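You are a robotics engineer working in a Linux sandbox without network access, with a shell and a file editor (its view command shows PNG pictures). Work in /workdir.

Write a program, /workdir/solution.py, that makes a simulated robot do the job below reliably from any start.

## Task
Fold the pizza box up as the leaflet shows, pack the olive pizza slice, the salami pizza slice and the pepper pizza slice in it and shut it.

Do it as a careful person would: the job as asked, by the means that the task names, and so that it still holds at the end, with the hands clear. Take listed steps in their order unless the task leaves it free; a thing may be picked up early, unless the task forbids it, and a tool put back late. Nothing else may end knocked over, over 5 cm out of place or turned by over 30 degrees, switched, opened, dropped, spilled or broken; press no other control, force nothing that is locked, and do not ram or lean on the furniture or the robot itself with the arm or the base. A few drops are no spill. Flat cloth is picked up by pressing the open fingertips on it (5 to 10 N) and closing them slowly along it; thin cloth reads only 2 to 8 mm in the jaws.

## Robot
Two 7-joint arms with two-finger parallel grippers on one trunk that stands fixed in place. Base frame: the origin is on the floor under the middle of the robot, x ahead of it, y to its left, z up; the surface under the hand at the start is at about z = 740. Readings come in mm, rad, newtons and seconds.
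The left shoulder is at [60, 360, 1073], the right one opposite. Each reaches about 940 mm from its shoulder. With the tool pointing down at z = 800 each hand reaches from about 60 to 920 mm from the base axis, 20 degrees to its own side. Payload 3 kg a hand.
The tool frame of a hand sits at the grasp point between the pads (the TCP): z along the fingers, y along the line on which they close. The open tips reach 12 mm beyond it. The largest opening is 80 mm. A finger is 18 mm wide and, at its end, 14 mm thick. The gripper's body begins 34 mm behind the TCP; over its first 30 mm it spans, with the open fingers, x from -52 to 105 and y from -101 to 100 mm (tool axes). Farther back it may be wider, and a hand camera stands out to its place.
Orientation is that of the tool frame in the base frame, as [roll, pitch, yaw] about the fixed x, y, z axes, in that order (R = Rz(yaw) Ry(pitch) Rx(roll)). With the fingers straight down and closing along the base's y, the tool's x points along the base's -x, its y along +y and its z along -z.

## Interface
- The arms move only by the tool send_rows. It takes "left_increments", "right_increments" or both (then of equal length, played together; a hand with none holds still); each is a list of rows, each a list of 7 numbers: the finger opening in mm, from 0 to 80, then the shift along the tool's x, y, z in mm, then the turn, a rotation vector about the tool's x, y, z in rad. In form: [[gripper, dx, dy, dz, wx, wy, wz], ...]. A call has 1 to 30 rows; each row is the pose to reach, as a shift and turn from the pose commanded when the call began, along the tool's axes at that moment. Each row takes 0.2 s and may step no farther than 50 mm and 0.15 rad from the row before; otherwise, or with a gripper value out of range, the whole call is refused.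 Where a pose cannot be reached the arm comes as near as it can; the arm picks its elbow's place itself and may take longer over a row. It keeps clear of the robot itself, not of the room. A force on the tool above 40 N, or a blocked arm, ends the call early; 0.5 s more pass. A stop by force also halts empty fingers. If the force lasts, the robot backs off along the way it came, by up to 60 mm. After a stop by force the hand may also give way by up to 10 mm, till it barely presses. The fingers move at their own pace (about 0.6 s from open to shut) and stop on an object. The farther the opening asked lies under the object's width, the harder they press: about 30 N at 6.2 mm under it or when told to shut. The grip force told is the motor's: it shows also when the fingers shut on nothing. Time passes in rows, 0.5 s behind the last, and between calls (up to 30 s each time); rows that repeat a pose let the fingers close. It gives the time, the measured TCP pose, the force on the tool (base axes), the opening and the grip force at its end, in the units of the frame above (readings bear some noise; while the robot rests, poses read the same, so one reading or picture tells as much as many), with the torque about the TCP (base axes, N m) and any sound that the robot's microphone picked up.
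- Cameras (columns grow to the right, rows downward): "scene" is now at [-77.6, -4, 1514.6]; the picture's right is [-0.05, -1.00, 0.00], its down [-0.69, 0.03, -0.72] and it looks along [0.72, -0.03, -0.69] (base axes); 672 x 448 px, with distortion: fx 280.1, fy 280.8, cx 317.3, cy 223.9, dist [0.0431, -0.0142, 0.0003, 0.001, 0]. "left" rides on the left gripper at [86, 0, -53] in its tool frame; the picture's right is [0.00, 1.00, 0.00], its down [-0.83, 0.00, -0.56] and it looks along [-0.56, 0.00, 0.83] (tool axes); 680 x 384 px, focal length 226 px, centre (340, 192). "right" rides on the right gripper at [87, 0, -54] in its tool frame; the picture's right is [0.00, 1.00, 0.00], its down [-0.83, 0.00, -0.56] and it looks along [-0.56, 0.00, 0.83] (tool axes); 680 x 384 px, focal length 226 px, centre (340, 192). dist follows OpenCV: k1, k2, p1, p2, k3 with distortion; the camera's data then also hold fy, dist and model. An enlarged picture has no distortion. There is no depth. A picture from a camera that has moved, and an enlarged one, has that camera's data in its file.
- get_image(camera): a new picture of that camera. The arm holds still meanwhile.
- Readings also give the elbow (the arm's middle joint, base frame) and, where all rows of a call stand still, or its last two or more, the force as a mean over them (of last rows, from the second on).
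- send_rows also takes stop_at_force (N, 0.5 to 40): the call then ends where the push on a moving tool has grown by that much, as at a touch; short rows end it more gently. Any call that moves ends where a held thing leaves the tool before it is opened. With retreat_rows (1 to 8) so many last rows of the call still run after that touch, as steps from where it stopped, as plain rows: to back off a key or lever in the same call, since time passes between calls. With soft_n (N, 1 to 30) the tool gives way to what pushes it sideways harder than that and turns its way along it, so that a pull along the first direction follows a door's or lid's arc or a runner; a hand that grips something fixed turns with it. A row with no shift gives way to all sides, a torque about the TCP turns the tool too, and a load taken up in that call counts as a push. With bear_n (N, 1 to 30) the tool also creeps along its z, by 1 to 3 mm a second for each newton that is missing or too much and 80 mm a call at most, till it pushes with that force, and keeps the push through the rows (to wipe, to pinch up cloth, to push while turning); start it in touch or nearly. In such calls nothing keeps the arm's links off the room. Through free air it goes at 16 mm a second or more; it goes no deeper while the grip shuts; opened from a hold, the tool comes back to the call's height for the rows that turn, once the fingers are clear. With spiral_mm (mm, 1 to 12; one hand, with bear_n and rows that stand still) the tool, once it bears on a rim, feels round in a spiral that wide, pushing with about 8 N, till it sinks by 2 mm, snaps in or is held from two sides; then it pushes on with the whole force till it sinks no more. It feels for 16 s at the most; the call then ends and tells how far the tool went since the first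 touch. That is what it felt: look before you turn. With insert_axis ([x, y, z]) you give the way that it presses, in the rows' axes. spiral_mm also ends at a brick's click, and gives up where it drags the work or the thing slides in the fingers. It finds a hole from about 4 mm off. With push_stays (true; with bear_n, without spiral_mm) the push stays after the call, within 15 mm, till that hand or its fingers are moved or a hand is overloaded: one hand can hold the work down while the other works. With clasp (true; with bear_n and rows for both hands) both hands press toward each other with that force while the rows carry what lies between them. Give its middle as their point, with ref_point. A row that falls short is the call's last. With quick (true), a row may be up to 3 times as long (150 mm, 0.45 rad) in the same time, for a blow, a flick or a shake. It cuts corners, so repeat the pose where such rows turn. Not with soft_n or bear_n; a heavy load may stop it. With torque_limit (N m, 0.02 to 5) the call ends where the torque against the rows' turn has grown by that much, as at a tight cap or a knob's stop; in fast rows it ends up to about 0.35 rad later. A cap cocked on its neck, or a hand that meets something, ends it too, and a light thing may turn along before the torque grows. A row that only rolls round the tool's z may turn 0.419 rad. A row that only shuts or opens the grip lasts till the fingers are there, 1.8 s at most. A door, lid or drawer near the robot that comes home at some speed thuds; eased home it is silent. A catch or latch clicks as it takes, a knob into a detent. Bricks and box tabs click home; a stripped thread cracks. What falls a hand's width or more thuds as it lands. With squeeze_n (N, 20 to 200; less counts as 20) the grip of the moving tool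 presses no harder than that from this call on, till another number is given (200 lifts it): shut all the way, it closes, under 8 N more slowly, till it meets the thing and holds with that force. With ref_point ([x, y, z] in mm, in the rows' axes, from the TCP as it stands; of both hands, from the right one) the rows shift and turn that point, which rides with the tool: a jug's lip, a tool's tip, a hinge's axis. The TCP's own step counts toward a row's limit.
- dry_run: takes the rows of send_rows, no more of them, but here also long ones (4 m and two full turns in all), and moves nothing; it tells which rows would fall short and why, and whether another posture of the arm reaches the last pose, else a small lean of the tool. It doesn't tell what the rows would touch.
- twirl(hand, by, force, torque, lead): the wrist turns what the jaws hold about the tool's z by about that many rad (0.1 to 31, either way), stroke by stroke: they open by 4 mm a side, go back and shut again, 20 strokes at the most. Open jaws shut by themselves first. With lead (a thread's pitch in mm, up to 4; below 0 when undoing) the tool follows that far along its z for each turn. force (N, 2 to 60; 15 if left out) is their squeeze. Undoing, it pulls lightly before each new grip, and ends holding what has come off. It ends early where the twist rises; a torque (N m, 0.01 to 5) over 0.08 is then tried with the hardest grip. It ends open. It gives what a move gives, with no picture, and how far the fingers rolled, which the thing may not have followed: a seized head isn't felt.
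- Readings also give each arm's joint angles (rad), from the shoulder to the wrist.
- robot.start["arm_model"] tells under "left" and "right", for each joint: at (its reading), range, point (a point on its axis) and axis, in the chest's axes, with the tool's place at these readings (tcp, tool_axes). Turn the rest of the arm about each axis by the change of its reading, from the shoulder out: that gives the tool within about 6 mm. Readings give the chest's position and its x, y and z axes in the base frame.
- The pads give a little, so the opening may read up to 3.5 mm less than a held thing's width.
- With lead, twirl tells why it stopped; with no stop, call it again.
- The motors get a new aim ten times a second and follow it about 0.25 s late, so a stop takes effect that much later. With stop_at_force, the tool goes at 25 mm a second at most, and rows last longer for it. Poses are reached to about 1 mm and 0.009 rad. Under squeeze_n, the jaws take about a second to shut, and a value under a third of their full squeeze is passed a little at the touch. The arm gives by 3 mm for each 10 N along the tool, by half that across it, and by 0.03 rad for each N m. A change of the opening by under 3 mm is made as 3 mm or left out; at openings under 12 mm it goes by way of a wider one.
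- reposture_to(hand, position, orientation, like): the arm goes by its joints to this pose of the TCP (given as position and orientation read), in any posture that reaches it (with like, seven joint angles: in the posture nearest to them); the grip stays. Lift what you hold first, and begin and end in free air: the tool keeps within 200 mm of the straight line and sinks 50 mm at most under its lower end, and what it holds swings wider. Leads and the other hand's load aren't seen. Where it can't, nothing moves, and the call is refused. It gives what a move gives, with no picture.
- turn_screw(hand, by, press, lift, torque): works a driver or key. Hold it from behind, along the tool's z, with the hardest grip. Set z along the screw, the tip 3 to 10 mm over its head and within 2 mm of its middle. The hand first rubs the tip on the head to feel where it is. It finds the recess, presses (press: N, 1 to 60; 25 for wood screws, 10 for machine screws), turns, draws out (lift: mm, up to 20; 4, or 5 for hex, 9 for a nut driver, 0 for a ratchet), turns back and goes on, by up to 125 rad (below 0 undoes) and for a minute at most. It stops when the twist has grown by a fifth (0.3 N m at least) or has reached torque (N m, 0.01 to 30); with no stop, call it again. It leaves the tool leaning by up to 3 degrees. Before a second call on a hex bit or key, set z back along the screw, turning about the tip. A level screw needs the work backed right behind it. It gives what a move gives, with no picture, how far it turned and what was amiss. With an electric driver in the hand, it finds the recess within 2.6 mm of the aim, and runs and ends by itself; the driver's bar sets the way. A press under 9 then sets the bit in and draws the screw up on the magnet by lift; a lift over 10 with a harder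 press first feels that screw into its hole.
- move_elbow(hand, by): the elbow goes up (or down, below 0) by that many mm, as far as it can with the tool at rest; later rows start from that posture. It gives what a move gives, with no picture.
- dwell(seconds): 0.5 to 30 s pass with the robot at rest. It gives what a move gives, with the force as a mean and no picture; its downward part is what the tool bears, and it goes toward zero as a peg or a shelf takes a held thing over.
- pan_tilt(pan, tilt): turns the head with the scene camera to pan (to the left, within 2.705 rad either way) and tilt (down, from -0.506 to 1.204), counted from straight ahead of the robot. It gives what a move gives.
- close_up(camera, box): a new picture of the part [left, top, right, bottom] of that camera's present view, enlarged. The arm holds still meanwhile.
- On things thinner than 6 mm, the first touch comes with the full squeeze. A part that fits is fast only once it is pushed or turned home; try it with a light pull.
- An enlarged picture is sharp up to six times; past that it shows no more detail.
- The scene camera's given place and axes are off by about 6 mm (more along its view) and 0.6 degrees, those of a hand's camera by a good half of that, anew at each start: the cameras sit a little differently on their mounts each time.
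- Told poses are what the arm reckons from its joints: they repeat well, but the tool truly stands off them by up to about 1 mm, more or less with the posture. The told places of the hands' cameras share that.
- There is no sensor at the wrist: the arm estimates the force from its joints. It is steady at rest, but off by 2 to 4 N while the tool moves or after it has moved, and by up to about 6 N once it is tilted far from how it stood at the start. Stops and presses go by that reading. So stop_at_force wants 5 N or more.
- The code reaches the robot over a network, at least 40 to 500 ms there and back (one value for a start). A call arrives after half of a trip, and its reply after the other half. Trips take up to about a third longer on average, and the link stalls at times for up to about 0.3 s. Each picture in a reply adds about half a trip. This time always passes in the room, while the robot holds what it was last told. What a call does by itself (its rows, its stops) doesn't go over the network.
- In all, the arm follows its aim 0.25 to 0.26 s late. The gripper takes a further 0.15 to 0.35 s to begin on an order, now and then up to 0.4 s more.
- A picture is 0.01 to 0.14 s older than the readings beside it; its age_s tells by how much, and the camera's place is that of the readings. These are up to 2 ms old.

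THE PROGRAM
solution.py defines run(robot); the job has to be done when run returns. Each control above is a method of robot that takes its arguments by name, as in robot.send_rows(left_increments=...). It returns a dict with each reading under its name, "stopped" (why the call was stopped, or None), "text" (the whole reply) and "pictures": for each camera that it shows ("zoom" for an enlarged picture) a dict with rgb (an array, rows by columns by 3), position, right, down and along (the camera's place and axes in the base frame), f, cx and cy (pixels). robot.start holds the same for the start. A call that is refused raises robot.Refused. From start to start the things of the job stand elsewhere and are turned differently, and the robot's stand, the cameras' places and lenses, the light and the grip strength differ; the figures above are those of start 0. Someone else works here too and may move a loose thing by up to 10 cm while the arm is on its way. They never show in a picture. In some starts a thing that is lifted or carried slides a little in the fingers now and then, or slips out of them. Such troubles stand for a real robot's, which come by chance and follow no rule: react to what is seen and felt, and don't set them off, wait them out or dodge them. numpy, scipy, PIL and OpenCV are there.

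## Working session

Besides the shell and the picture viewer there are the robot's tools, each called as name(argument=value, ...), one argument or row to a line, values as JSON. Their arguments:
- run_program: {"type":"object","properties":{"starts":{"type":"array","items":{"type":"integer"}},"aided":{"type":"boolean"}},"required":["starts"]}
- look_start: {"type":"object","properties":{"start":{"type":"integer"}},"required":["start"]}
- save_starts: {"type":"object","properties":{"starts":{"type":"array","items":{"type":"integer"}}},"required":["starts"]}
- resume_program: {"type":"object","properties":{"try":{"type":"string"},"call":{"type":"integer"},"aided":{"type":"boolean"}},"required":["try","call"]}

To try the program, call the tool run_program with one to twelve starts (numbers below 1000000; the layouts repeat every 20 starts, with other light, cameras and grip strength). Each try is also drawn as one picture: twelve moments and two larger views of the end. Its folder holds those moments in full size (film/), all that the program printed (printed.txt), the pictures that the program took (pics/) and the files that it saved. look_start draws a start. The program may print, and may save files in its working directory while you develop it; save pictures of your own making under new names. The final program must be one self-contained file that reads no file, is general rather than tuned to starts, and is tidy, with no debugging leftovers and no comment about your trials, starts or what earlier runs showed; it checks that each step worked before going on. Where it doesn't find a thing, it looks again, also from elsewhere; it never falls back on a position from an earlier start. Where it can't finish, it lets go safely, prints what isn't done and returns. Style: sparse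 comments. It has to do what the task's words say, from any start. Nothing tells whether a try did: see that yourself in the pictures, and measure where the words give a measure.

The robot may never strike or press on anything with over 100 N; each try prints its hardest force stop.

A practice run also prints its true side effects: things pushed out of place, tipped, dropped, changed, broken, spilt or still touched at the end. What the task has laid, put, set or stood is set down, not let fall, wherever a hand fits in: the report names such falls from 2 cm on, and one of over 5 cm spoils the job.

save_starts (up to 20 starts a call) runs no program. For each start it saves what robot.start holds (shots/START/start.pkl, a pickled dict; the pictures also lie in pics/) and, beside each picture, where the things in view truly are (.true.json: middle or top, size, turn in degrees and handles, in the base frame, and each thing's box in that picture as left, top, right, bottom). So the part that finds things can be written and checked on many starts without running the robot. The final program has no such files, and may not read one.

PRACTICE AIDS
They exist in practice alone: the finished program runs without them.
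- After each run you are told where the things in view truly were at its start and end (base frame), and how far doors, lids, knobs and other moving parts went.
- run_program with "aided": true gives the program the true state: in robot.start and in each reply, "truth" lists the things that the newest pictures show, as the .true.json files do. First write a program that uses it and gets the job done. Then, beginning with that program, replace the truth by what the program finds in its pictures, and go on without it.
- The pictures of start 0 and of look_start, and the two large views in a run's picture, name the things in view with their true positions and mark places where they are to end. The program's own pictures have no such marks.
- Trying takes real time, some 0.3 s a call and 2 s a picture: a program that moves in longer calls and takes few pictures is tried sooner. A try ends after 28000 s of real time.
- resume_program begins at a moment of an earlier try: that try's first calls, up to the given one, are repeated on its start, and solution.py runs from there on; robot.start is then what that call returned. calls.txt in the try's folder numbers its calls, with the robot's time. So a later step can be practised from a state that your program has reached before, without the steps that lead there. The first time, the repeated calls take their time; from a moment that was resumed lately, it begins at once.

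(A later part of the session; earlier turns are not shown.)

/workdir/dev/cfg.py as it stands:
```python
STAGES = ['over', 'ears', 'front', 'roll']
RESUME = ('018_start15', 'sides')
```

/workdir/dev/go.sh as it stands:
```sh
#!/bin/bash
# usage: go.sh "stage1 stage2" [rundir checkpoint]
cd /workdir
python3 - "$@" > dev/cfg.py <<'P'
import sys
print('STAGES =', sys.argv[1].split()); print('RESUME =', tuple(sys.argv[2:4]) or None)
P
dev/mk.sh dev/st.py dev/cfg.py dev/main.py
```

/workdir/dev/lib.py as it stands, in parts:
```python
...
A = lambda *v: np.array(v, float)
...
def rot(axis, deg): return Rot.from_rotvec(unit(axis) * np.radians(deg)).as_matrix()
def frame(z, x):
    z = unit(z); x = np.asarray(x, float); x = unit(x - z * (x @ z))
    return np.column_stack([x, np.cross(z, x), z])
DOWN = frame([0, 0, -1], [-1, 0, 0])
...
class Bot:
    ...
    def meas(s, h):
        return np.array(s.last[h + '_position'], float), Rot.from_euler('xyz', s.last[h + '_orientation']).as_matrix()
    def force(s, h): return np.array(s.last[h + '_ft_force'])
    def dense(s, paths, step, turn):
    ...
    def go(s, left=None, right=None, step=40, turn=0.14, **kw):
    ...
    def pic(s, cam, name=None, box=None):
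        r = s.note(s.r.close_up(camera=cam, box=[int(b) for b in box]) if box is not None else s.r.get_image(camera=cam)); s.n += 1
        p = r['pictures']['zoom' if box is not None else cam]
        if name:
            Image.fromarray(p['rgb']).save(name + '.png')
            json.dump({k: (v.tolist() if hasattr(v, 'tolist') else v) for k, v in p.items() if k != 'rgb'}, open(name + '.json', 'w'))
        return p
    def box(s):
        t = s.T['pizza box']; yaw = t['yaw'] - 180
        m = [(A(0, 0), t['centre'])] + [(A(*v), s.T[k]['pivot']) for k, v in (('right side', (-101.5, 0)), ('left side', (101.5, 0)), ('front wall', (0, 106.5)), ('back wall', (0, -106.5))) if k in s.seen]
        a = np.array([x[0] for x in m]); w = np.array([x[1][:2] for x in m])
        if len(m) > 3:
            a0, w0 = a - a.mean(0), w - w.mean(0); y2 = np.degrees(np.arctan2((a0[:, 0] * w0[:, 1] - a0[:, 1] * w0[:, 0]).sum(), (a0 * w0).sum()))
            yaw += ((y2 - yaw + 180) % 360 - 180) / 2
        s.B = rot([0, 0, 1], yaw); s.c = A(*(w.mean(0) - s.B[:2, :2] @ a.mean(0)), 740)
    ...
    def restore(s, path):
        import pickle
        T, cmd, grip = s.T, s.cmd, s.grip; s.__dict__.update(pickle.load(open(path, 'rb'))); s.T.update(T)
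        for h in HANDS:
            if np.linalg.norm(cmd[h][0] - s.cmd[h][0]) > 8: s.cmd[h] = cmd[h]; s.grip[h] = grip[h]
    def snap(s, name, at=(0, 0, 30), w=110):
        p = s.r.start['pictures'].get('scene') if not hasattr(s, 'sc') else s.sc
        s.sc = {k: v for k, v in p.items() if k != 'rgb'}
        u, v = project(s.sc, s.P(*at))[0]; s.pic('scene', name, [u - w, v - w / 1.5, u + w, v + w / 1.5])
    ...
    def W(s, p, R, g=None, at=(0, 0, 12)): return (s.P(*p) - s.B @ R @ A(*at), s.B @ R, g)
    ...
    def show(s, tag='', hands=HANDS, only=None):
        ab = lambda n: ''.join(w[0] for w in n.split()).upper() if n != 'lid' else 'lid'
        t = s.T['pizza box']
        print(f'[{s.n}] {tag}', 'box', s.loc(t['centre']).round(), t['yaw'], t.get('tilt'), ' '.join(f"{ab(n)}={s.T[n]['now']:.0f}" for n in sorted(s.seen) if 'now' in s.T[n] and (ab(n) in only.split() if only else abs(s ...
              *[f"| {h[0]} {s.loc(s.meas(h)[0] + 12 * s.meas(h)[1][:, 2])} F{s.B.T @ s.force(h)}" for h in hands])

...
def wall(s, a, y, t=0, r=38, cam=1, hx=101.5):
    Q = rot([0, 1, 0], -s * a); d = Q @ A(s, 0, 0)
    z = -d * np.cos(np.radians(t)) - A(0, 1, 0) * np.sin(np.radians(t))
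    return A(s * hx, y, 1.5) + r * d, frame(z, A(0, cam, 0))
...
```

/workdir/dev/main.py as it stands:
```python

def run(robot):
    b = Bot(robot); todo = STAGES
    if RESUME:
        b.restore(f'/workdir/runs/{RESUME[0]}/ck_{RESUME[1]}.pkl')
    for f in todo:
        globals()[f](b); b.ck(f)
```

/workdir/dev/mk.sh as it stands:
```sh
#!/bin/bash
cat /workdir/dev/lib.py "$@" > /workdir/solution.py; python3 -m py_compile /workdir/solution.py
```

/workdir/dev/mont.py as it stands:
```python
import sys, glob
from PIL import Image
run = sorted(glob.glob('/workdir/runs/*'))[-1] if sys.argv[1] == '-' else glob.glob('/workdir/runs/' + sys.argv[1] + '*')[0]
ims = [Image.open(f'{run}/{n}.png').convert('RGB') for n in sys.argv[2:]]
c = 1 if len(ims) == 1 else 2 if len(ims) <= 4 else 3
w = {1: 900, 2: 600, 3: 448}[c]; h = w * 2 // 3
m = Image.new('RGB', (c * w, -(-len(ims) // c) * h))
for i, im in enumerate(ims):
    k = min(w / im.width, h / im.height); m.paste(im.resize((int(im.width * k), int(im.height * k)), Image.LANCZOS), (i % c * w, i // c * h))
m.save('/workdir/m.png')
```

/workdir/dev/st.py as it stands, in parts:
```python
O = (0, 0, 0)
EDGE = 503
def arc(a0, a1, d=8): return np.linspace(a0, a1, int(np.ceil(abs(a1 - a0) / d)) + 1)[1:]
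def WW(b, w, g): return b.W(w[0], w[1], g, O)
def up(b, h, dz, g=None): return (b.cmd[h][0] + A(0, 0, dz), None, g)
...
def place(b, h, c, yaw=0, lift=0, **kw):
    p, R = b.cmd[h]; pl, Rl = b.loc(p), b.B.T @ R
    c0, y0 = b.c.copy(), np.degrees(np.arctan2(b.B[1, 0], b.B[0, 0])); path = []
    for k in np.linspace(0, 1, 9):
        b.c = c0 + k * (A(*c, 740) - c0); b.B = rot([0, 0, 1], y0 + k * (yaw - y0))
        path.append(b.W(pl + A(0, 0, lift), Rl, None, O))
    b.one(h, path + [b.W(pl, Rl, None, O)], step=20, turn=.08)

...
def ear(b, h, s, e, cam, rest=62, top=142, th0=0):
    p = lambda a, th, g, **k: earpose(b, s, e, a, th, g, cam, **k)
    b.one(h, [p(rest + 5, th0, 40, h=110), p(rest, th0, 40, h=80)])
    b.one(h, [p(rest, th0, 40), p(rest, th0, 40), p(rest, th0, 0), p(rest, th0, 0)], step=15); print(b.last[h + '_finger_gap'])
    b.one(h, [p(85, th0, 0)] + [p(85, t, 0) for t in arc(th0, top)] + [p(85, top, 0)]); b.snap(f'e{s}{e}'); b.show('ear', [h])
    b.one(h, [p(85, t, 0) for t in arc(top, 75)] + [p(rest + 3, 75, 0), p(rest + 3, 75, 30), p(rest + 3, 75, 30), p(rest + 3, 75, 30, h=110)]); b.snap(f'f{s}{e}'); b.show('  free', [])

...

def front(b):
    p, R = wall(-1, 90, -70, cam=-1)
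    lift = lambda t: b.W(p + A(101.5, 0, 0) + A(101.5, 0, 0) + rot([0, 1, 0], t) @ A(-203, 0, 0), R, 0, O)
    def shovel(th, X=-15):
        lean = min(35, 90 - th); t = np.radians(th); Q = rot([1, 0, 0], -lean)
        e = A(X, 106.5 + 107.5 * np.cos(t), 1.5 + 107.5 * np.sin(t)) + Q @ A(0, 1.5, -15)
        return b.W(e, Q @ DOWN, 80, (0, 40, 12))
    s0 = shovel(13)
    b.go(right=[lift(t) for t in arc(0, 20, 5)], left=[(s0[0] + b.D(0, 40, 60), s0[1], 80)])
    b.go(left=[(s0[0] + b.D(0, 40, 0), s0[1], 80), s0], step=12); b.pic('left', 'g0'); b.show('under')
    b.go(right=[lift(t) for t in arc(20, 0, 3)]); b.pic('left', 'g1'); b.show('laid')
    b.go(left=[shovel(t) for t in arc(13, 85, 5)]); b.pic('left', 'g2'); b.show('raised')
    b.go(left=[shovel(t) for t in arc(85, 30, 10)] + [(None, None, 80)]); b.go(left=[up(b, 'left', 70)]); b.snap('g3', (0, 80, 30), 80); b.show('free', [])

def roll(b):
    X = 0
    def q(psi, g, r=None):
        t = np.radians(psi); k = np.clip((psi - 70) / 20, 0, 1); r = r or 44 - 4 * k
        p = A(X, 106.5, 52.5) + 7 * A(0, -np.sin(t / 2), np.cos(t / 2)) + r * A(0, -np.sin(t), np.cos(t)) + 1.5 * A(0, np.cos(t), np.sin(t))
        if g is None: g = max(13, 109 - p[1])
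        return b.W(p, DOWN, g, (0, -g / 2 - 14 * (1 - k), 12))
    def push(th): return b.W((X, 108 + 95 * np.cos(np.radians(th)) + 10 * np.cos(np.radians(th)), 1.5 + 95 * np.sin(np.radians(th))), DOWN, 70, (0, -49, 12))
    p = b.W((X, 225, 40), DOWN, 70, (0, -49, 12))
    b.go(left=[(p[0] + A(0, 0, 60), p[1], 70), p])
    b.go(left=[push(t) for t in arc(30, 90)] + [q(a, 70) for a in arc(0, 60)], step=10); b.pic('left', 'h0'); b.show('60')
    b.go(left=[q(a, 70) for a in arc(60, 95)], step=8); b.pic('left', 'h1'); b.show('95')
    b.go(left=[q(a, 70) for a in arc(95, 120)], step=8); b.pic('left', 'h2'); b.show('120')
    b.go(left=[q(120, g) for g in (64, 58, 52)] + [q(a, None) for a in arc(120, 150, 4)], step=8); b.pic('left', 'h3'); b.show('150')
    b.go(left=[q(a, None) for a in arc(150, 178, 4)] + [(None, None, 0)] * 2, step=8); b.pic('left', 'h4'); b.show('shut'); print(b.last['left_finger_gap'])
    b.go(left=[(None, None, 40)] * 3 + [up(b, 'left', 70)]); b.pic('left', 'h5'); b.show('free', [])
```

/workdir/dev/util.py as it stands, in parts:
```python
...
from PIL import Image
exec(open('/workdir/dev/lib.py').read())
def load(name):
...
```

View /workdir/m.png

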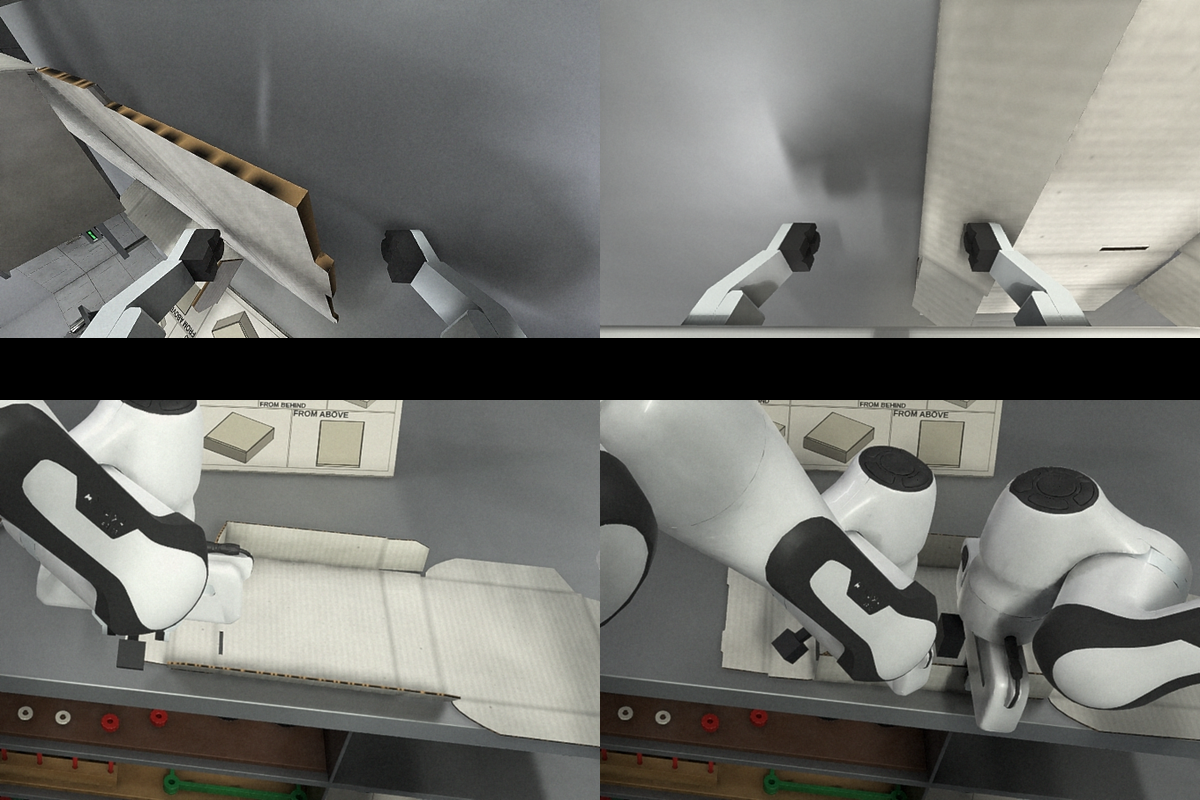

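```bash
cd /workdir; python3 - <<'E'
s=open('dev/st.py').read()
s=s.replace("def shovel(th, X=-15):\n","def shovel(th):\n        X = -55 + 50 * np.clip((th - 25) / 35, 0, 1)\n").replace("arc(0, 20, 5)","arc(0, 18, 5)").replace("arc(20, 0, 3)","arc(18, 0, 3)")
open('dev/st.py','w').write(s)
E
dev/go.sh "front roll" 020_start15 ears; grep -n "X = " dev/st.py
```

```text
88:        X = -55 + 50 * np.clip((th - 25) / 35, 0, 1)
100:    X = 0
```

resume_program(
  try="020_start15",
  call=42,
  aided=true,
)

```text
start 15: the program ran to its end; ended at 155 s after 23 calls; force stops 1, the hardest at 47 N; side effects: pizza box right side is still touched; picture: runs/021_start15/film.png
truly, at the start (base frame, mm): pizza box middle [637.0, -25.0, 741.0], turned 180.0 degrees; olive pizza slice middle [870.0, 259.0, 753.0], turned 64.0 degrees; pizza box inside top [637.0, -26.0, 743.0], turned 180.0 degrees; salami pizza slice middle [792.0, 292.0, 753.0], turned 67.0 degrees; pepper pizza slice middle [715.0, 324.0, 753.0], turned 70.0 degrees; pizza box right back ear middle [509.0, -156.0, 741.0], turned to 0.0 degrees (shut 90.0, open 0.0); pizza box back wall middle [636.0, -157.0, 741.0], turned to -0.0 degrees (shut 90.0, open 0.0); pizza box right lid wing middle [519.0, -287.0, 741.0], turned to 0.0 degrees (shut 90.0, open 0.0); pizza box right side middle [509.0, -24.0, 741.0], turned to -0.0 degrees (shut 90.0, open 0.0); pizza box lid middle [636.0, -284.0, 741.0], turned to 0.0 degrees (shut 90.0, open 0.0); pizza box left back ear middle [763.0, -157.0, 741.0], turned to 0.0 degrees (shut 90.0, open 0.0); pizza box left lid wing middle [753.0, -288.0, 741.0], turned to 0.0 degrees (shut 90.0, open 0.0); pizza box inner wall middle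 [637.0, 165.0, 741.0], turned to 0.0 degrees (shut 90.0, open 0.0); pizza box lid flap middle [636.0, -406.0, 741.0], turned to 0.0 degrees (shut 90.0, open 0.0); pizza box left side middle [764.0, -25.0, 741.0], turned to 0.0 degrees (shut 90.0, open 0.0); pizza box right front ear middle [510.0, 108.0, 741.0], turned to -0.0 degrees (shut 90.0, open 0.0)
truly, at the end (base frame, mm): pizza box middle [633.0, -172.0, 741.0], turned -180.0 degrees; olive pizza slice middle [870.0, 259.0, 753.0], turned 64.0 degrees; pizza box inside top [633.0, -174.0, 743.0], turned -180.0 degrees; salami pizza slice middle [792.0, 292.0, 753.0], turned 67.0 degrees; pizza box right back ear middle [531.0, -304.0, 767.0], turned to 0.0 degrees (shut 90.0, open 0.0); pizza box right side middle [531.0, -172.0, 767.0], turned to 89.4 degrees (shut 90.0, open 0.0); pizza box front wall middle [633.0, -40.0, 742.0], turned to 0.0 degrees (shut 90.0, open 0.0); pizza box right front ear middle [560.0, -62.0, 767.0], turned to 76.0 degrees (shut 90.0, open 0.0); pizza box left front ear middle [713.0, -61.0, 773.0], turned to 74.8 degrees (shut 90.0, open 0.0); pizza box wall top middle [633.0, -11.0, 742.0], turned to -0.0 degrees (shut 90.0, open 0.0); pizza box inner wall middle [633.0, 18.0, 742.0], turned to -0.0 degrees (shut 90.0, open 0.0); pizza box back wall middle [633.0, -304.0, 741.0], turned to 0.0 degrees (shut 90.0, open 0.0); pizza box left side middle [740.0, -172.0, 767.0], turned to 77.4 degrees (shut 90.0, open 0.0); pizza box right lid wing middle [516.0, -435.0, 742.0], turned to 0.0 degrees (shut 90.0, open 0.0); pizza box lid middle [633.0, -431.0, 741.0], turned to -0.0 degrees (shut 90.0, open 0.0); pizza box left back ear middle [743.0, -303.0, 766.0], turned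 to -5.5 degrees (shut 90.0, open 0.0)
truly, parts that move: pizza box right back ear turns from 90 (shut) to 0 (open) degrees: 0 at the start, 0 to 0 on the way, 0 at the end; pizza box back wall turns from 90 (shut) to 0 (open) degrees: -0 at the start, -3.8 to 0.3 on the way, 0 at the end; pizza box right lid wing turns from 90 (shut) to 0 (open) degrees: 0 at the start, 0 to 0 on the way, 0 at the end; pizza box right side turns from 90 (shut) to 0 (open) degrees: -0 at the start, -0 to 89.8 on the way, 89.4 at the end; pizza box lid turns from 90 (shut) to 0 (open) degrees: 0 at the start, -2.2 to 0 on the way, -0 at the end; pizza box left back ear turns from 90 (shut) to 0 (open) degrees: 0 at the start, -11.9 to 1 on the way, -5.5 at the end; pizza box left lid wing turns from 90 (shut) to 0 (open) degrees: 0 at the start, 0 to 0.2 on the way, 0.2 at the end; pizza box inner wall turns from 90 (shut) to 0 (open) degrees: 0 at the start, 0 to 0 on the way, -0 at the end
   stopped: stopped in row 7 (left hand): the force on the tool passed its limit at 47 N (the readings
[45] under box [ 6. -1. 36.] -180.0 15 FW=-2 LFE=75 LS=77 RFE=76 RS=75 | l [-57.4 211.3  31.2] F[-3.2 -0.4  1.4] | r [-92.3 -69.7  90.7] F[ 0.1  0.  -0.3]
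[47] laid box [-1. -2.  1.] -180.0 0 LFE=75 LS=77 RFE=76 RS=90 | l [-57.5 211.3  31.2] F[-3.3 -0.3  0.8] | r [-102.2  -70.5   29.3] F[-1.5  0.5  3.5]
[49] raised box [ 0. -2.  1.] -180.0 0 LFE=75 LS=77 RFE=76 RS=90 | l [-5.3 76.8 97.2] F[-2.2 -0.8 -0.6] | r [-102.1  -70.4   29.3] F[-0.9  0.6  3.7]
[52] free box [ 0. -2.  2.] -180.0 0 LFE=75 LS=77 RFE=76 RS=90
== checkpoint front after call 52
[55] 60 box [ 0. -2.  1.] -180.0 0 LFE=75 LS=77 RFE=76 RS=89 | l [ -0.5 114.2  81.5] F[-0.6  1.2  2. ] | r [-101.8  -70.4   29.2] F[-0.7  0.7  3.5]
[57] 95 box [ 0. -2.  1.] -180.0 0 LFE=75 LS=77 RFE=76 RS=89 | l [ 0.3 95.8 55.3] F[-1.4  1.7  2.9] | r [-101.8  -70.4   29.2] F[-0.7  0.7  3. ]
[59] 120 box [ 0. -2.  1.] -180.0 0 LFE=75 LS=77 RFE=76 RS=89 | l [ 0.  99.9 37.3] F[-1.7  0.5  0.5] | r [-101.8  -70.4   29.2] F[-0.9  0.6  3.2]
[61] 150 box [ 0. -2.  1.] -180.0 0 LBE=-6 LFE=75 LS=77 RFE=76 RS=89 | l [ 0.2 93.5 20.3] F[-1.2 -0.2  1.8] | r [-101.8  -70.4   29.2] F[-0.4  0.3  2.6]
[63] shut box [ 0. -2.  1.] -180.0 0 LBE=-6 LFE=75 LS=77 RFE=76 RS=89 | l [  0.3 102.6  12.8] F[-2.4 -0.8 -0.3] | r [-101.8  -70.4   29.1] F[-0.4  0.5  2.3]
0.0
[65] free box [ 0. -2.  1.] -180.0 0 LFE=75 LS=77 RFE=76 RS=89
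== checkpoint roll after call 65
```

```bash
cd /workdir; python3 - <<'E'
s=open('dev/lib.py').read()
s=s.replace("s.cmd[h][0]) > 8: s.cmd[h] = cmd[h]","s.cmd[h][0]) > 25: s.cmd[h] = cmd[h]")
s=s.replace("    def force(s, h)","""    def sync(s, h):
        e = s.meas(h)[0] - s.cmd[h][0]
        if np.linalg.norm(e) > 2: print('   sync', h, e); s.cmd[h] = s.meas(h)
    def force(s, h)""")
open('dev/lib.py','w').write(s)
s=open('dev/st.py').read()
s=s.replace("def front(b):\n","def front(b):\n    b.sync('left')\n")
open('dev/st.py','w').write(s)
E
dev/go.sh "front roll" 020_start15 ears; grep -n "sync" dev/st.py
```

```text
85:    b.sync('left')
```

resume_program(
  try="020_start15",
  call=42,
  aided=true,
)

```text
start 15: the program ran to its end; ended at 155 s after 23 calls; force stops 1, the hardest at 41 N; side effects: pizza box right side is still touched; picture: runs/022_start15/film.png
truly, at the start (base frame, mm): pizza box middle [637.0, -25.0, 741.0], turned 180.0 degrees; olive pizza slice middle [870.0, 259.0, 753.0], turned 64.0 degrees; pizza box inside top [637.0, -26.0, 743.0], turned 180.0 degrees; salami pizza slice middle [792.0, 292.0, 753.0], turned 67.0 degrees; pepper pizza slice middle [715.0, 324.0, 753.0], turned 70.0 degrees; pizza box right back ear middle [509.0, -156.0, 741.0], turned to 0.0 degrees (shut 90.0, open 0.0); pizza box back wall middle [636.0, -157.0, 741.0], turned to -0.0 degrees (shut 90.0, open 0.0); pizza box right lid wing middle [519.0, -287.0, 741.0], turned to 0.0 degrees (shut 90.0, open 0.0); pizza box right side middle [509.0, -24.0, 741.0], turned to -0.0 degrees (shut 90.0, open 0.0); pizza box lid middle [636.0, -284.0, 741.0], turned to 0.0 degrees (shut 90.0, open 0.0); pizza box left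 back ear middle [763.0, -157.0, 741.0], turned to 0.0 degrees (shut 90.0, open 0.0); pizza box left lid wing middle [753.0, -288.0, 741.0], turned to 0.0 degrees (shut 90.0, open 0.0); pizza box inner wall middle [637.0, 165.0, 741.0], turned to 0.0 degrees (shut 90.0, open 0.0); pizza box lid flap middle [636.0, -406.0, 741.0], turned to 0.0 degrees (shut 90.0, open 0.0); pizza box left side middle [764.0, -25.0, 741.0], turned to 0.0 degrees (shut 90.0, open 0.0); pizza box right front ear middle [510.0, 108.0, 741.0], turned to -0.0 degrees (shut 90.0, open 0.0)
truly, at the end (base frame, mm): pizza box middle [635.0, -172.0, 742.0], turned 180.0 degrees; olive pizza slice middle [870.0, 259.0, 753.0], turned 64.0 degrees; pizza box inside top [635.0, -174.0, 743.0], turned 180.0 degrees; salami pizza slice middle [792.0, 292.0, 753.0], turned 67.0 degrees; pizza box inner wall middle [635.0, -57.0, 800.0], turned to 49.6 degrees (shut 90.0, open 0.0); pizza box wall top middle [635.0, -35.0, 785.0], turned to 50.2 degrees (shut 90.0, open 0.0); pizza box right back ear middle [532.0, -304.0, 767.0], turned to 0.0 degrees (shut 90.0, open 0.0); pizza box right side middle [533.0, -172.0, 767.0], turned to 89.2 degrees (shut 90.0, open 0.0); pizza box front wall middle [635.0, -50.0, 761.0], turned to 51.1 degrees (shut 90.0, open 0.0); pizza box right front ear middle [563.0, -67.0, 767.0], turned to 86.7 degrees (shut 90.0, open 0.0); pizza box left front ear middle [714.0, -63.0, 773.0], turned to 77.6 degrees (shut 90.0, open 0.0); pizza box back wall middle [634.0, -305.0, 742.0], turned to 0.0 degrees (shut 90.0, open 0.0); pizza box left side middle [742.0, -173.0, 767.0], turned to 77.6 degrees (shut 90.0, open 0.0); pizza box right lid wing middle [516.0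, -435.0, 742.0], turned to 0.0 degrees (shut 90.0, open 0.0); pizza box lid middle [633.0, -432.0, 741.0], turned to -0.0 degrees (shut 90.0, open 0.0); pizza box left back ear middle [744.0, -305.0, 766.0], turned to -5.5 degrees (shut 90.0, open 0.0)
truly, parts that move: pizza box right back ear turns from 90 (shut) to 0 (open) degrees: 0 at the start, 0 to 0 on the way, 0 at the end; pizza box back wall turns from 90 (shut) to 0 (open) degrees: -0 at the start, -0 to 0.2 on the way, 0 at the end; pizza box right lid wing turns from 90 (shut) to 0 (open) degrees: 0 at the start, 0 to 0 on the way, 0 at the end; pizza box right side turns from 90 (shut) to 0 (open) degrees: -0 at the start, -0 to 89.7 on the way, 89.2 at the end; pizza box lid turns from 90 (shut) to 0 (open) degrees: 0 at the start, 0 to 0 on the way, -0 at the end; pizza box left back ear turns from 90 (shut) to 0 (open) degrees: 0 at the start, -5.5 to 0 on the way, -5.5 at the end; pizza box left lid wing turns from 90 (shut) to 0 (open) degrees: 0 at the start, 0 to 0.4 on the way, 0.4 at the end; pizza box inner wall turns from 90 (shut) to 0 (open) degrees: 0 at the start, 0 to 81.5 on the way, 49.6 at the end
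   sync left [-1.6 -1.  -7.2]
[45] under box [ 6. -2. 37.] -180.0 15 LBE=-6 LFE=75 LS=77 RFE=76 RS=75 | l [-55.  170.6  35. ] F[-2.1  0.4  0.3] | r [-92.1 -70.5  90.8] F[ 0.2  0.1 -0.5]
[47] laid box [ 0. -2.  2.] 180.0 0 FW=8 IW=4 LBE=-6 LFE=75 LS=77 RFE=76 RS=90 WT=4 | l [-55.2 171.   34.8] F[-2.6  1.1 -0.8] | r [-101.6  -70.5   29.4] F[-1.1 -1.1  3.9]
[49] raised box [ 3. -5.  2.] 179.0 0 FW=76 IW=6 LBE=-6 LFE=85 LS=73 RFE=89 RS=89 WT=7 | l [-5.1 76.2 97.1] F[-4.6  2.6 -0.8] | r [-101.1  -71.    29.4] F[ 0.9 -1.3  2.8]
[52] free box [ 0. -1.  2.] -180.0 0 FW=36 IW=1 LBE=-6 LFE=75 LS=73 RFE=85 RS=90 WT=1
== checkpoint front after call 52
[55] 60 box [ 1. -4.  1.] 179.0 0 FW=90 IW=14 LBE=-6 LFE=102 LS=73 RFE=90 RS=90 WT=39 | l [  0.7 113.5  83.9] F[-0.8  3.   5.9] | r [-101.6  -71.    29.2] F[-0.2 -2.1  3.4]
[57] 95 box [ 1. -5.  1.] 179.0 0 FW=91 IW=13 LBE=-6 LFE=113 LS=85 RFE=101 RS=89 WT=73 | l [ 0.9 96.6 58. ] F[-2.4  6.9  6.5] | r [-101.8  -71.4   29.2] F[-0.9 -3.2  3.7]
[59] 120 box [ 1. -5.  1.] 179.0 0 FW=91 IW=15 LBE=-6 LFE=112 LS=92 RFE=101 RS=90 WT=84 | l [ 1.2 96.  48. ] F[-3.8  1.9 17.6] | r [-101.6  -71.4   29.2] F[ 0.4 -2.8  3.1]
   stopped: stopped in row 10 (left hand): the force on the tool passed its limit at 41 N (the reading
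[61] 150 box [ 2. -4.  1.] 179.0 0 FW=88 IW=21 LBE=-6 LFE=92 LS=88 RFE=90 RS=89 WT=82 | l [ 2.8 85.4 48.4] F[-1.8  3.3  2.4] | r [-100.8  -71.    29.2] F[-1.1 -2.2  3.8]
[63] shut box [ 1. -2.  1.] 180.0 0 FW=90 IW=82 LBE=-6 LFE=90 LS=89 RFE=90 RS=89 WT=83 | l [-1.3 96.7 18.6] F[-6.  -7.2 10.7] | r [-101.2  -69.6   29. ] F[-1.3  2.4  2.4]
18.4
[65] free box [ 2. -2.  2.] 180.0 0 FW=51 IW=50 LBE=-6 LFE=78 LS=78 RFE=87 RS=89 WT=50
== checkpoint roll after call 65
```

```bash
cd /workdir; python3 dev/mont.py - h1 h2 h3 h4
```

```text
(no output)
```

View /workdir/m.png

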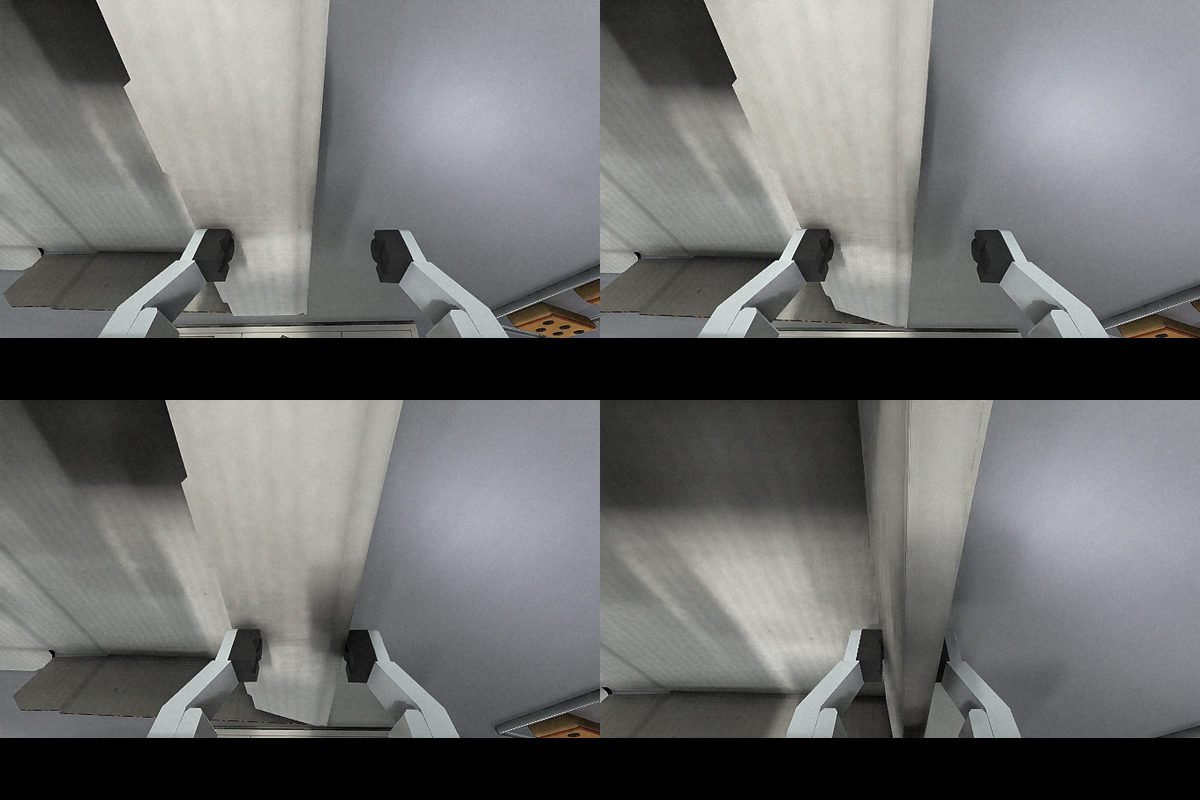

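```bash
cd /workdir
cat >> dev/st.py <<'E'

def lock(b):
    def rep(t): b.pic('left', 'k' + t.split()[0]); b.show(t, ['left'], 'FW WT IW'); print('     gap', b.last['left_finger_gap'], b.last['left_finger_force'])
    b.grip['left'] = 0; rep('0')
    b.go(left=[(None, None, 0)] * 4, squeeze_n=200); rep('1 sq200')
    b.go(left=[(None, None, 3)] * 4); rep('2 g3')
    b.go(left=[up(b, 'left', 5)] + [(None, None, 3)] * 2, step=2); rep('3 up')
    b.go(left=[(None, None, 30)] * 2 + [up(b, 'left', -8)] + [(None, None, 3)] * 3, step=3); rep('4 again')
    b.go(left=[(None, None, 40)] * 3); rep('5 free')
E
dev/go.sh "lock" 022_start15 front; sed -n 61,64p runs/022_start15/calls.txt
```

```text
61 147.8 s get_image
62 151.2 s send_rows
63 151.5 s get_image
64 154.5 s send_rows
```

resume_program(
  try="022_start15",
  call=63,
  aided=true,
)

```text
start 15: the program ran to its end; ended at 167 s after 11 calls; force stops 1, the hardest at 41 N; side effects: pizza box right side is still touched; picture: runs/023_start15/film.png
truly, at the start (base frame, mm): pizza box middle [637.0, -25.0, 741.0], turned 180.0 degrees; olive pizza slice middle [870.0, 259.0, 753.0], turned 64.0 degrees; pizza box inside top [637.0, -26.0, 743.0], turned 180.0 degrees; salami pizza slice middle [792.0, 292.0, 753.0], turned 67.0 degrees; pepper pizza slice middle [715.0, 324.0, 753.0], turned 70.0 degrees; pizza box right back ear middle [509.0, -156.0, 741.0], turned to 0.0 degrees (shut 90.0, open 0.0); pizza box back wall middle [636.0, -157.0, 741.0], turned to -0.0 degrees (shut 90.0, open 0.0); pizza box right lid wing middle [519.0, -287.0, 741.0], turned to 0.0 degrees (shut 90.0, open 0.0); pizza box right side middle [509.0, -24.0, 741.0], turned to -0.0 degrees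 (shut 90.0, open 0.0); pizza box lid middle [636.0, -284.0, 741.0], turned to 0.0 degrees (shut 90.0, open 0.0); pizza box left back ear middle [763.0, -157.0, 741.0], turned to 0.0 degrees (shut 90.0, open 0.0); pizza box left lid wing middle [753.0, -288.0, 741.0], turned to 0.0 degrees (shut 90.0, open 0.0); pizza box inner wall middle [637.0, 165.0, 741.0], turned to 0.0 degrees (shut 90.0, open 0.0); pizza box lid flap middle [636.0, -406.0, 741.0], turned to 0.0 degrees (shut 90.0, open 0.0); pizza box left side middle [764.0, -25.0, 741.0], turned to 0.0 degrees (shut 90.0, open 0.0); pizza box right front ear middle [510.0, 108.0, 741.0], turned to -0.0 degrees (shut 90.0, open 0.0)
truly, at the end (base frame, mm): pizza box middle [634.0, -172.0, 741.0], turned 180.0 degrees; pizza box inside top [634.0, -173.0, 743.0], turned 180.0 degrees; pizza box front wall middle [635.0, -65.0, 767.0], turned to 89.8 degrees (shut 90.0, open 0.0); pizza box inner wall middle [635.0, -72.0, 769.0], turned to 106.6 degrees (shut 90.0, open 0.0); pizza box wall top middle [635.0, -68.0, 794.0], turned to 72.2 degrees (shut 90.0, open 0.0); pizza box right back ear middle [532.0, -303.0, 767.0], turned to 0.0 degrees (shut 90.0, open 0.0); pizza box right side middle [533.0, -172.0, 767.0], turned to 89.0 degrees (shut 90.0, open 0.0); pizza box right front ear middle [562.0, -68.0, 767.0], turned to 89.6 degrees (shut 90.0, open 0.0); pizza box back wall middle [634.0, -304.0, 741.0], turned to 0.0 degrees (shut 90.0, open 0.0); pizza box left side middle [737.0, -172.0, 767.0], turned to 88.4 degrees (shut 90.0, open 0.0); pizza box right lid wing middle [517.0, -434.0, 742.0], turned to 0.0 degrees (shut 90.0, open 0.0); pizza box left back ear middle [739.0, -303.0, 767.0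], turned to -5.5 degrees (shut 90.0, open 0.0); pizza box lid middle [634.0, -431.0, 741.0], turned to -0.0 degrees (shut 90.0, open 0.0); pizza box lid flap middle [634.0, -553.0, 742.0], turned to 0.0 degrees (shut 90.0, open 0.0); cover thumb nut middle [682.0, -10.0, 424.0], turned -90.0 degrees; cover thumb nut middle [662.0, 65.0, 424.0], turned -90.0 degrees
truly, parts that move: pizza box right back ear turns from 90 (shut) to 0 (open) degrees: 0 at the start, 0 to 0 on the way, 0 at the end; pizza box back wall turns from 90 (shut) to 0 (open) degrees: -0 at the start, -0 to 0.2 on the way, 0 at the end; pizza box right lid wing turns from 90 (shut) to 0 (open) degrees: 0 at the start, 0 to 0 on the way, 0 at the end; pizza box right side turns from 90 (shut) to 0 (open) degrees: -0 at the start, -0 to 89.7 on the way, 89 at the end; pizza box lid turns from 90 (shut) to 0 (open) degrees: 0 at the start, 0 to 0 on the way, -0 at the end; pizza box left back ear turns from 90 (shut) to 0 (open) degrees: 0 at the start, -5.5 to 0 on the way, -5.5 at the end; pizza box left lid wing turns from 90 (shut) to 0 (open) degrees: 0 at the start, 0 to 0.4 on the way, 0.4 at the end; pizza box inner wall turns from 90 (shut) to 0 (open) degrees: 0 at the start, 0 to 109.1 on the way, 106.6 at the end
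[53] 0 box [ 1. -2.  1.] 180.0 0 FW=90 IW=82 WT=83 | l [-1.1 96.8 18.5] F[-6.2 -7.  10.4]
     gap 18.4 33.0
[55] 1 sq200 box [ 2. -2.  1.] 180.0 0 FW=90 IW=109 WT=71 | l [ -0.3 100.8  18.6] F[-6.6 -1.1 13.1]
     gap 9.1 44.1
[57] 2 g3 box [ 2. -3.  1.] 180.0 0 FW=90 IW=109 WT=71 | l [  0.1 100.3  18.6] F[-3.6 -2.  -0.1]
     gap 9.3 26.3
[59] 3 up box [ 2. -2.  1.] 180.0 0 FW=90 IW=109 WT=71 | l [ -0.2 101.3  18.6] F[-4.2 -3.8  4.1]
     gap 9.1 26.5
[61] 4 again box [ 1. -1.  1.] 180.0 0 FW=90 IW=109 WT=72 | l [ -1.3 102.   10. ] F[-0.8 -3.2  4.3]
     gap 9.1 29.8
[63] 5 free box [ 1. -2.  1.] 180.0 0 FW=90 IW=107 WT=72 | l [ -1.4 102.   10. ] F[-0.9 -0.1  1.7]
     gap 40.3 0.1
== checkpoint lock after call 63
```

```bash
cd /workdir; cat >> dev/st.py <<'E'

def lock2(b):
    def rep(t):
        x = b.last['text']; b.snap('k' + t.split()[0], (0, 80, 20), 45); b.show(t, ['left'], 'FW WT IW'); print('     ', [k for k in b.last if 'left' not in k and 'right' not in k], x[:80].replace('\n', ' '))
    b.go(left=[up(b, 'left', 70), (None, None, 0)]); rep('0')
    b.go(left=[b.W((0, 99, 62), DOWN, 0)], step=15)
    b.go(left=[b.W((0, 99, 48), DOWN, 0)] * 3, step=4); print(b.last['text'][-300:]); rep('1 press')
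    b.go(left=[b.W((0, 200, 150), DOWN, 0)]); rep('2 free')
    b.pic('left', 'k3')
E
dev/go.sh "lock2" 023_start15 lock; tail -3 runs/023_start15/calls.txt; grep -il "click\|sound" runs/02*/*.txt
```

```text
72 164.2 s get_image
73 166.7 s send_rows
74 166.9 s get_image
```

resume_program(
  try="023_start15",
  call=74,
  aided=true,
)

```text
start 15: the program ran to its end; ended at 177 s after 8 calls; force stops 0; side effects: pizza box right side is still touched; picture: runs/024_start15/film.png
truly, at the start (base frame, mm): pizza box middle [637.0, -25.0, 741.0], turned 180.0 degrees; olive pizza slice middle [870.0, 259.0, 753.0], turned 64.0 degrees; pizza box inside top [637.0, -26.0, 743.0], turned 180.0 degrees; salami pizza slice middle [792.0, 292.0, 753.0], turned 67.0 degrees; pepper pizza slice middle [715.0, 324.0, 753.0], turned 70.0 degrees; pizza box right back ear middle [509.0, -156.0, 741.0], turned to 0.0 degrees (shut 90.0, open 0.0); pizza box back wall middle [636.0, -157.0, 741.0], turned to -0.0 degrees (shut 90.0, open 0.0); pizza box right lid wing middle [519.0, -287.0, 741.0], turned to 0.0 degrees (shut 90.0, open 0.0); pizza box right side middle [509.0, -24.0, 741.0], turned to -0.0 degrees (shut 90.0, open 0.0); pizza box lid middle [636.0, -284.0, 741.0], turned to 0.0 degrees (shut 90.0, open 0.0); pizza box left back ear middle [763.0, -157.0, 741.0], turned to 0.0 degrees (shut 90.0, open 0.0); pizza box left lid wing middle [753.0, -288.0, 741.0], turned to 0.0 degrees (shut 90.0, open 0.0); pizza box inner wall middle [637.0, 165.0, 741.0], turned to 0.0 degrees (shut 90.0, open 0.0); pizza box lid flap middle [636.0, -406.0, 741.0], turned to 0.0 degrees (shut 90.0, open 0.0); pizza box left side middle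 [764.0, -25.0, 741.0], turned to 0.0 degrees (shut 90.0, open 0.0); pizza box right front ear middle [510.0, 108.0, 741.0], turned to -0.0 degrees (shut 90.0, open 0.0)
truly, at the end (base frame, mm): pizza box middle [635.0, -172.0, 741.0], turned 180.0 degrees; olive pizza slice middle [870.0, 259.0, 753.0], turned 64.0 degrees; pizza box inside top [635.0, -174.0, 743.0], turned 180.0 degrees; salami pizza slice middle [792.0, 292.0, 753.0], turned 67.0 degrees; pepper pizza slice middle [715.0, 324.0, 753.0], turned 70.0 degrees; pizza box right back ear middle [532.0, -304.0, 767.0], turned to 0.0 degrees (shut 90.0, open 0.0); pizza box right side middle [533.0, -172.0, 767.0], turned to 89.2 degrees (shut 90.0, open 0.0); pizza box back wall middle [634.0, -305.0, 741.0], turned to 0.0 degrees (shut 90.0, open 0.0); pizza box wall top middle [635.0, -69.0, 793.0], turned to 80.8 degrees (shut 90.0, open 0.0); pizza box front wall middle [635.0, -66.0, 767.0], turned to 89.5 degrees (shut 90.0, open 0.0); pizza box inner wall middle [635.0, -73.0, 769.0], turned to 98.3 degrees (shut 90.0, open 0.0); pizza box right front ear middle [563.0, -69.0, 767.0], turned to 89.6 degrees (shut 90.0, open 0.0); pizza box right lid wing middle [516.0, -435.0, 742.0], turned to 0.0 degrees (shut 90.0, open 0.0); pizza box left side middle [737.0, -173.0, 767.0], turned to 88.8 degrees (shut 90.0, open 0.0); pizza box left back ear middle [739.0, -305.0, 767.0], turned to -5.5 degrees (shut 90.0, open 0.0); pizza box lid middle [633.0, -432.0, 741.0], turned to -0.0 degrees (shut 90.0, open 0.0)
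truly, parts that move: pizza box right back ear turns from 90 (shut) to 0 (open) degrees: 0 at the start, 0 to 0 on the way, 0 at the end; pizza box back wall turns from 90 (shut) to 0 (open) degrees: -0 at the start, -0 to -0 on the way, 0 at the end; pizza box right lid wing turns from 90 (shut) to 0 (open) degrees: 0 at the start, 0 to 0 on the way, 0 at the end; pizza box right side turns from 90 (shut) to 0 (open) degrees: -0 at the start, -0 to 89.3 on the way, 89.2 at the end; pizza box lid turns from 90 (shut) to 0 (open) degrees: 0 at the start, 0 to 0 on the way, -0 at the end; pizza box left back ear turns from 90 (shut) to 0 (open) degrees: 0 at the start, -5.5 to 0 on the way, -5.5 at the end; pizza box left lid wing turns from 90 (shut) to 0 (open) degrees: 0 at the start, 0 to 0.4 on the way, 0.4 at the end; pizza box inner wall turns from 90 (shut) to 0 (open) degrees: 0 at the start, 0 to 109.1 on the way, 98.3 at the end
[65] 0 box [ 2. -2.  1.] 180.0 0 FW=90 IW=106 WT=73 | l [ -0.2 102.1  77.8] F[-3.3  0.   1.3]
      ['stopped', 'text', 'time_s', 'chest position', 'chest axes', 'head pan, tilt', 'stops so far', 'truth', 'pictures'] time_s: 169.3 left_position: [632.8, -68.1, 829.8] left_orientation: [3.126, -0.
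   ! heard: click, click
ght_elbow: [279.9, -529.9, 1244.0]
left joints allow a turn about the tool's z of: [4.712, -1.745]
chest position: [-0.7, 0.3, 1073.0]
chest axes: [[1.0, 0.0, 0.0007], [0.0, 1.0, -0.0002], [-0.0007, 0.0002, 1.0]]
head pan, tilt: [0.119, 0.757]
heard: click, click
stops so far: 1, the hardest at 41 N
[68] 1 press box [ 2. -3.  1.] 180.0 0 FW=90 IW=98 WT=81 | l [  1.  102.6  54.4] F[-13.    4.8  25.9]
      ['stopped', 'text', 'time_s', 'chest position', 'chest axes', 'head pan, tilt', 'heard', 'stops so far', 'truth', 'pictures'] time_s: 173.0 left_position: [634.0, -67.7, 806.4] left_orientation: [3.119, 0.0
[70] 2 free box [ 2. -2.  1.] 180.0 0 FW=90 IW=98 WT=81 | l [  0.4 202.2 145.1] F[-2.9  1.3 -0.5]
      ['stopped', 'text', 'time_s', 'chest position', 'chest axes', 'head pan, tilt', 'stops so far', 'truth', 'pictures'] time_s: 175.9 left_position: [633.4, 31.8, 897.1] left_orientation: [3.11, -0.00
== checkpoint lock2 after call 71
```

```bash
cd /workdir
cat >> dev/st.py <<'E'

def backears(b):
    b.box(); b.sync('left')
    b.go(right=[(None, None, 30)] * 2 + [up(b, 'right', 80), b.W((-100, -200, 130), wall(-1, 90, 0, cam=-1)[1], 30)]); b.sync('right')
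    b.snap('m0'); b.box()
    w = lambda g, r=40: WW(b, wall(-1, 90, 75, r=r), g)
    b.go(left=[w(30, 130), w(30, 80)]); b.go(left=[w(30), w(30), w(0), w(0)], step=15)
    ear(b, 'right', -1, -1, -1, rest=89); ear(b, 'right', 1, -1, 1, rest=89)

def panel(b, el, h, d0, a, r, g, cam, off=0):
    Q = rot([1, 0, 0], -el); n = A(0, 0, 1); d0 = A(*d0); t = np.radians(a)
    d = d0 * np.cos(t) + n * np.sin(t)
    p = A(0, -106.5, 1.5) + Q @ (A(h[0], h[1] + 106.5, 0) + r * d + off * n)
    return b.W(p, Q @ frame(-d, cam * np.cross(n, d0)), g, O)

def crimp(f):
    return [f(0, 75, 42, 11), f(0, 45, 42, 11)], [f(0, r, g, g / 2 - 1.5 - u) for r, g, u in ((30, 42, 8), (14, 42, 8), (4, 42, 6), (-4, 38, 4), (-10, 32, 2), (-15, 26, 1), (-19, 20, 0), (-22, 14, 0), (-24, 0, -1.5), (-24, 0, -1.5))]

def lidup(b):
    b.go(right=[((450, -450, 1000), DOWN, 70)])
    place(b, 'left', (EDGE + 130, -120), -35, lift=2)
    f = lambda el, a, g, r=30, off=0: panel(b, el, (0, -360), (0, -1, 0), a, r, g, -1, off)
    b.go(right=[f(-2, 60, 70, 200), f(-2, 15, 70, 100)])
    b.go(right=[f(-2, 15, 70), f(-2, 15, 70), f(-2, 15, 0), f(-2, 15, 0)], step=12); print(b.last['right_finger_gap'])
    b.go(right=[f(e, 15, 0) for e in arc(-2, 90, 5)], step=25); b.snap('n0', w=150); b.show('up')
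    b.go(right=[f(e, 15, 0) for e in arc(90, 35, 5)] + [f(35, a, 0) for a in arc(15, 105)], step=25); b.snap('n1', w=150); b.show('flap')
    b.go(right=[f(35, a, 0) for a in arc(105, 52)] + [f(35, 52, 60), f(35, 52, 60), f(35, 52, 60, 90)]); b.snap('n2', w=150); b.show('free', [])
E
dev/go.sh "backears lidup" 024_start15 lock2; tail -2 runs/024_start15/calls.txt
```

```text
81 176.2 s close_up
82 176.8 s get_image
```

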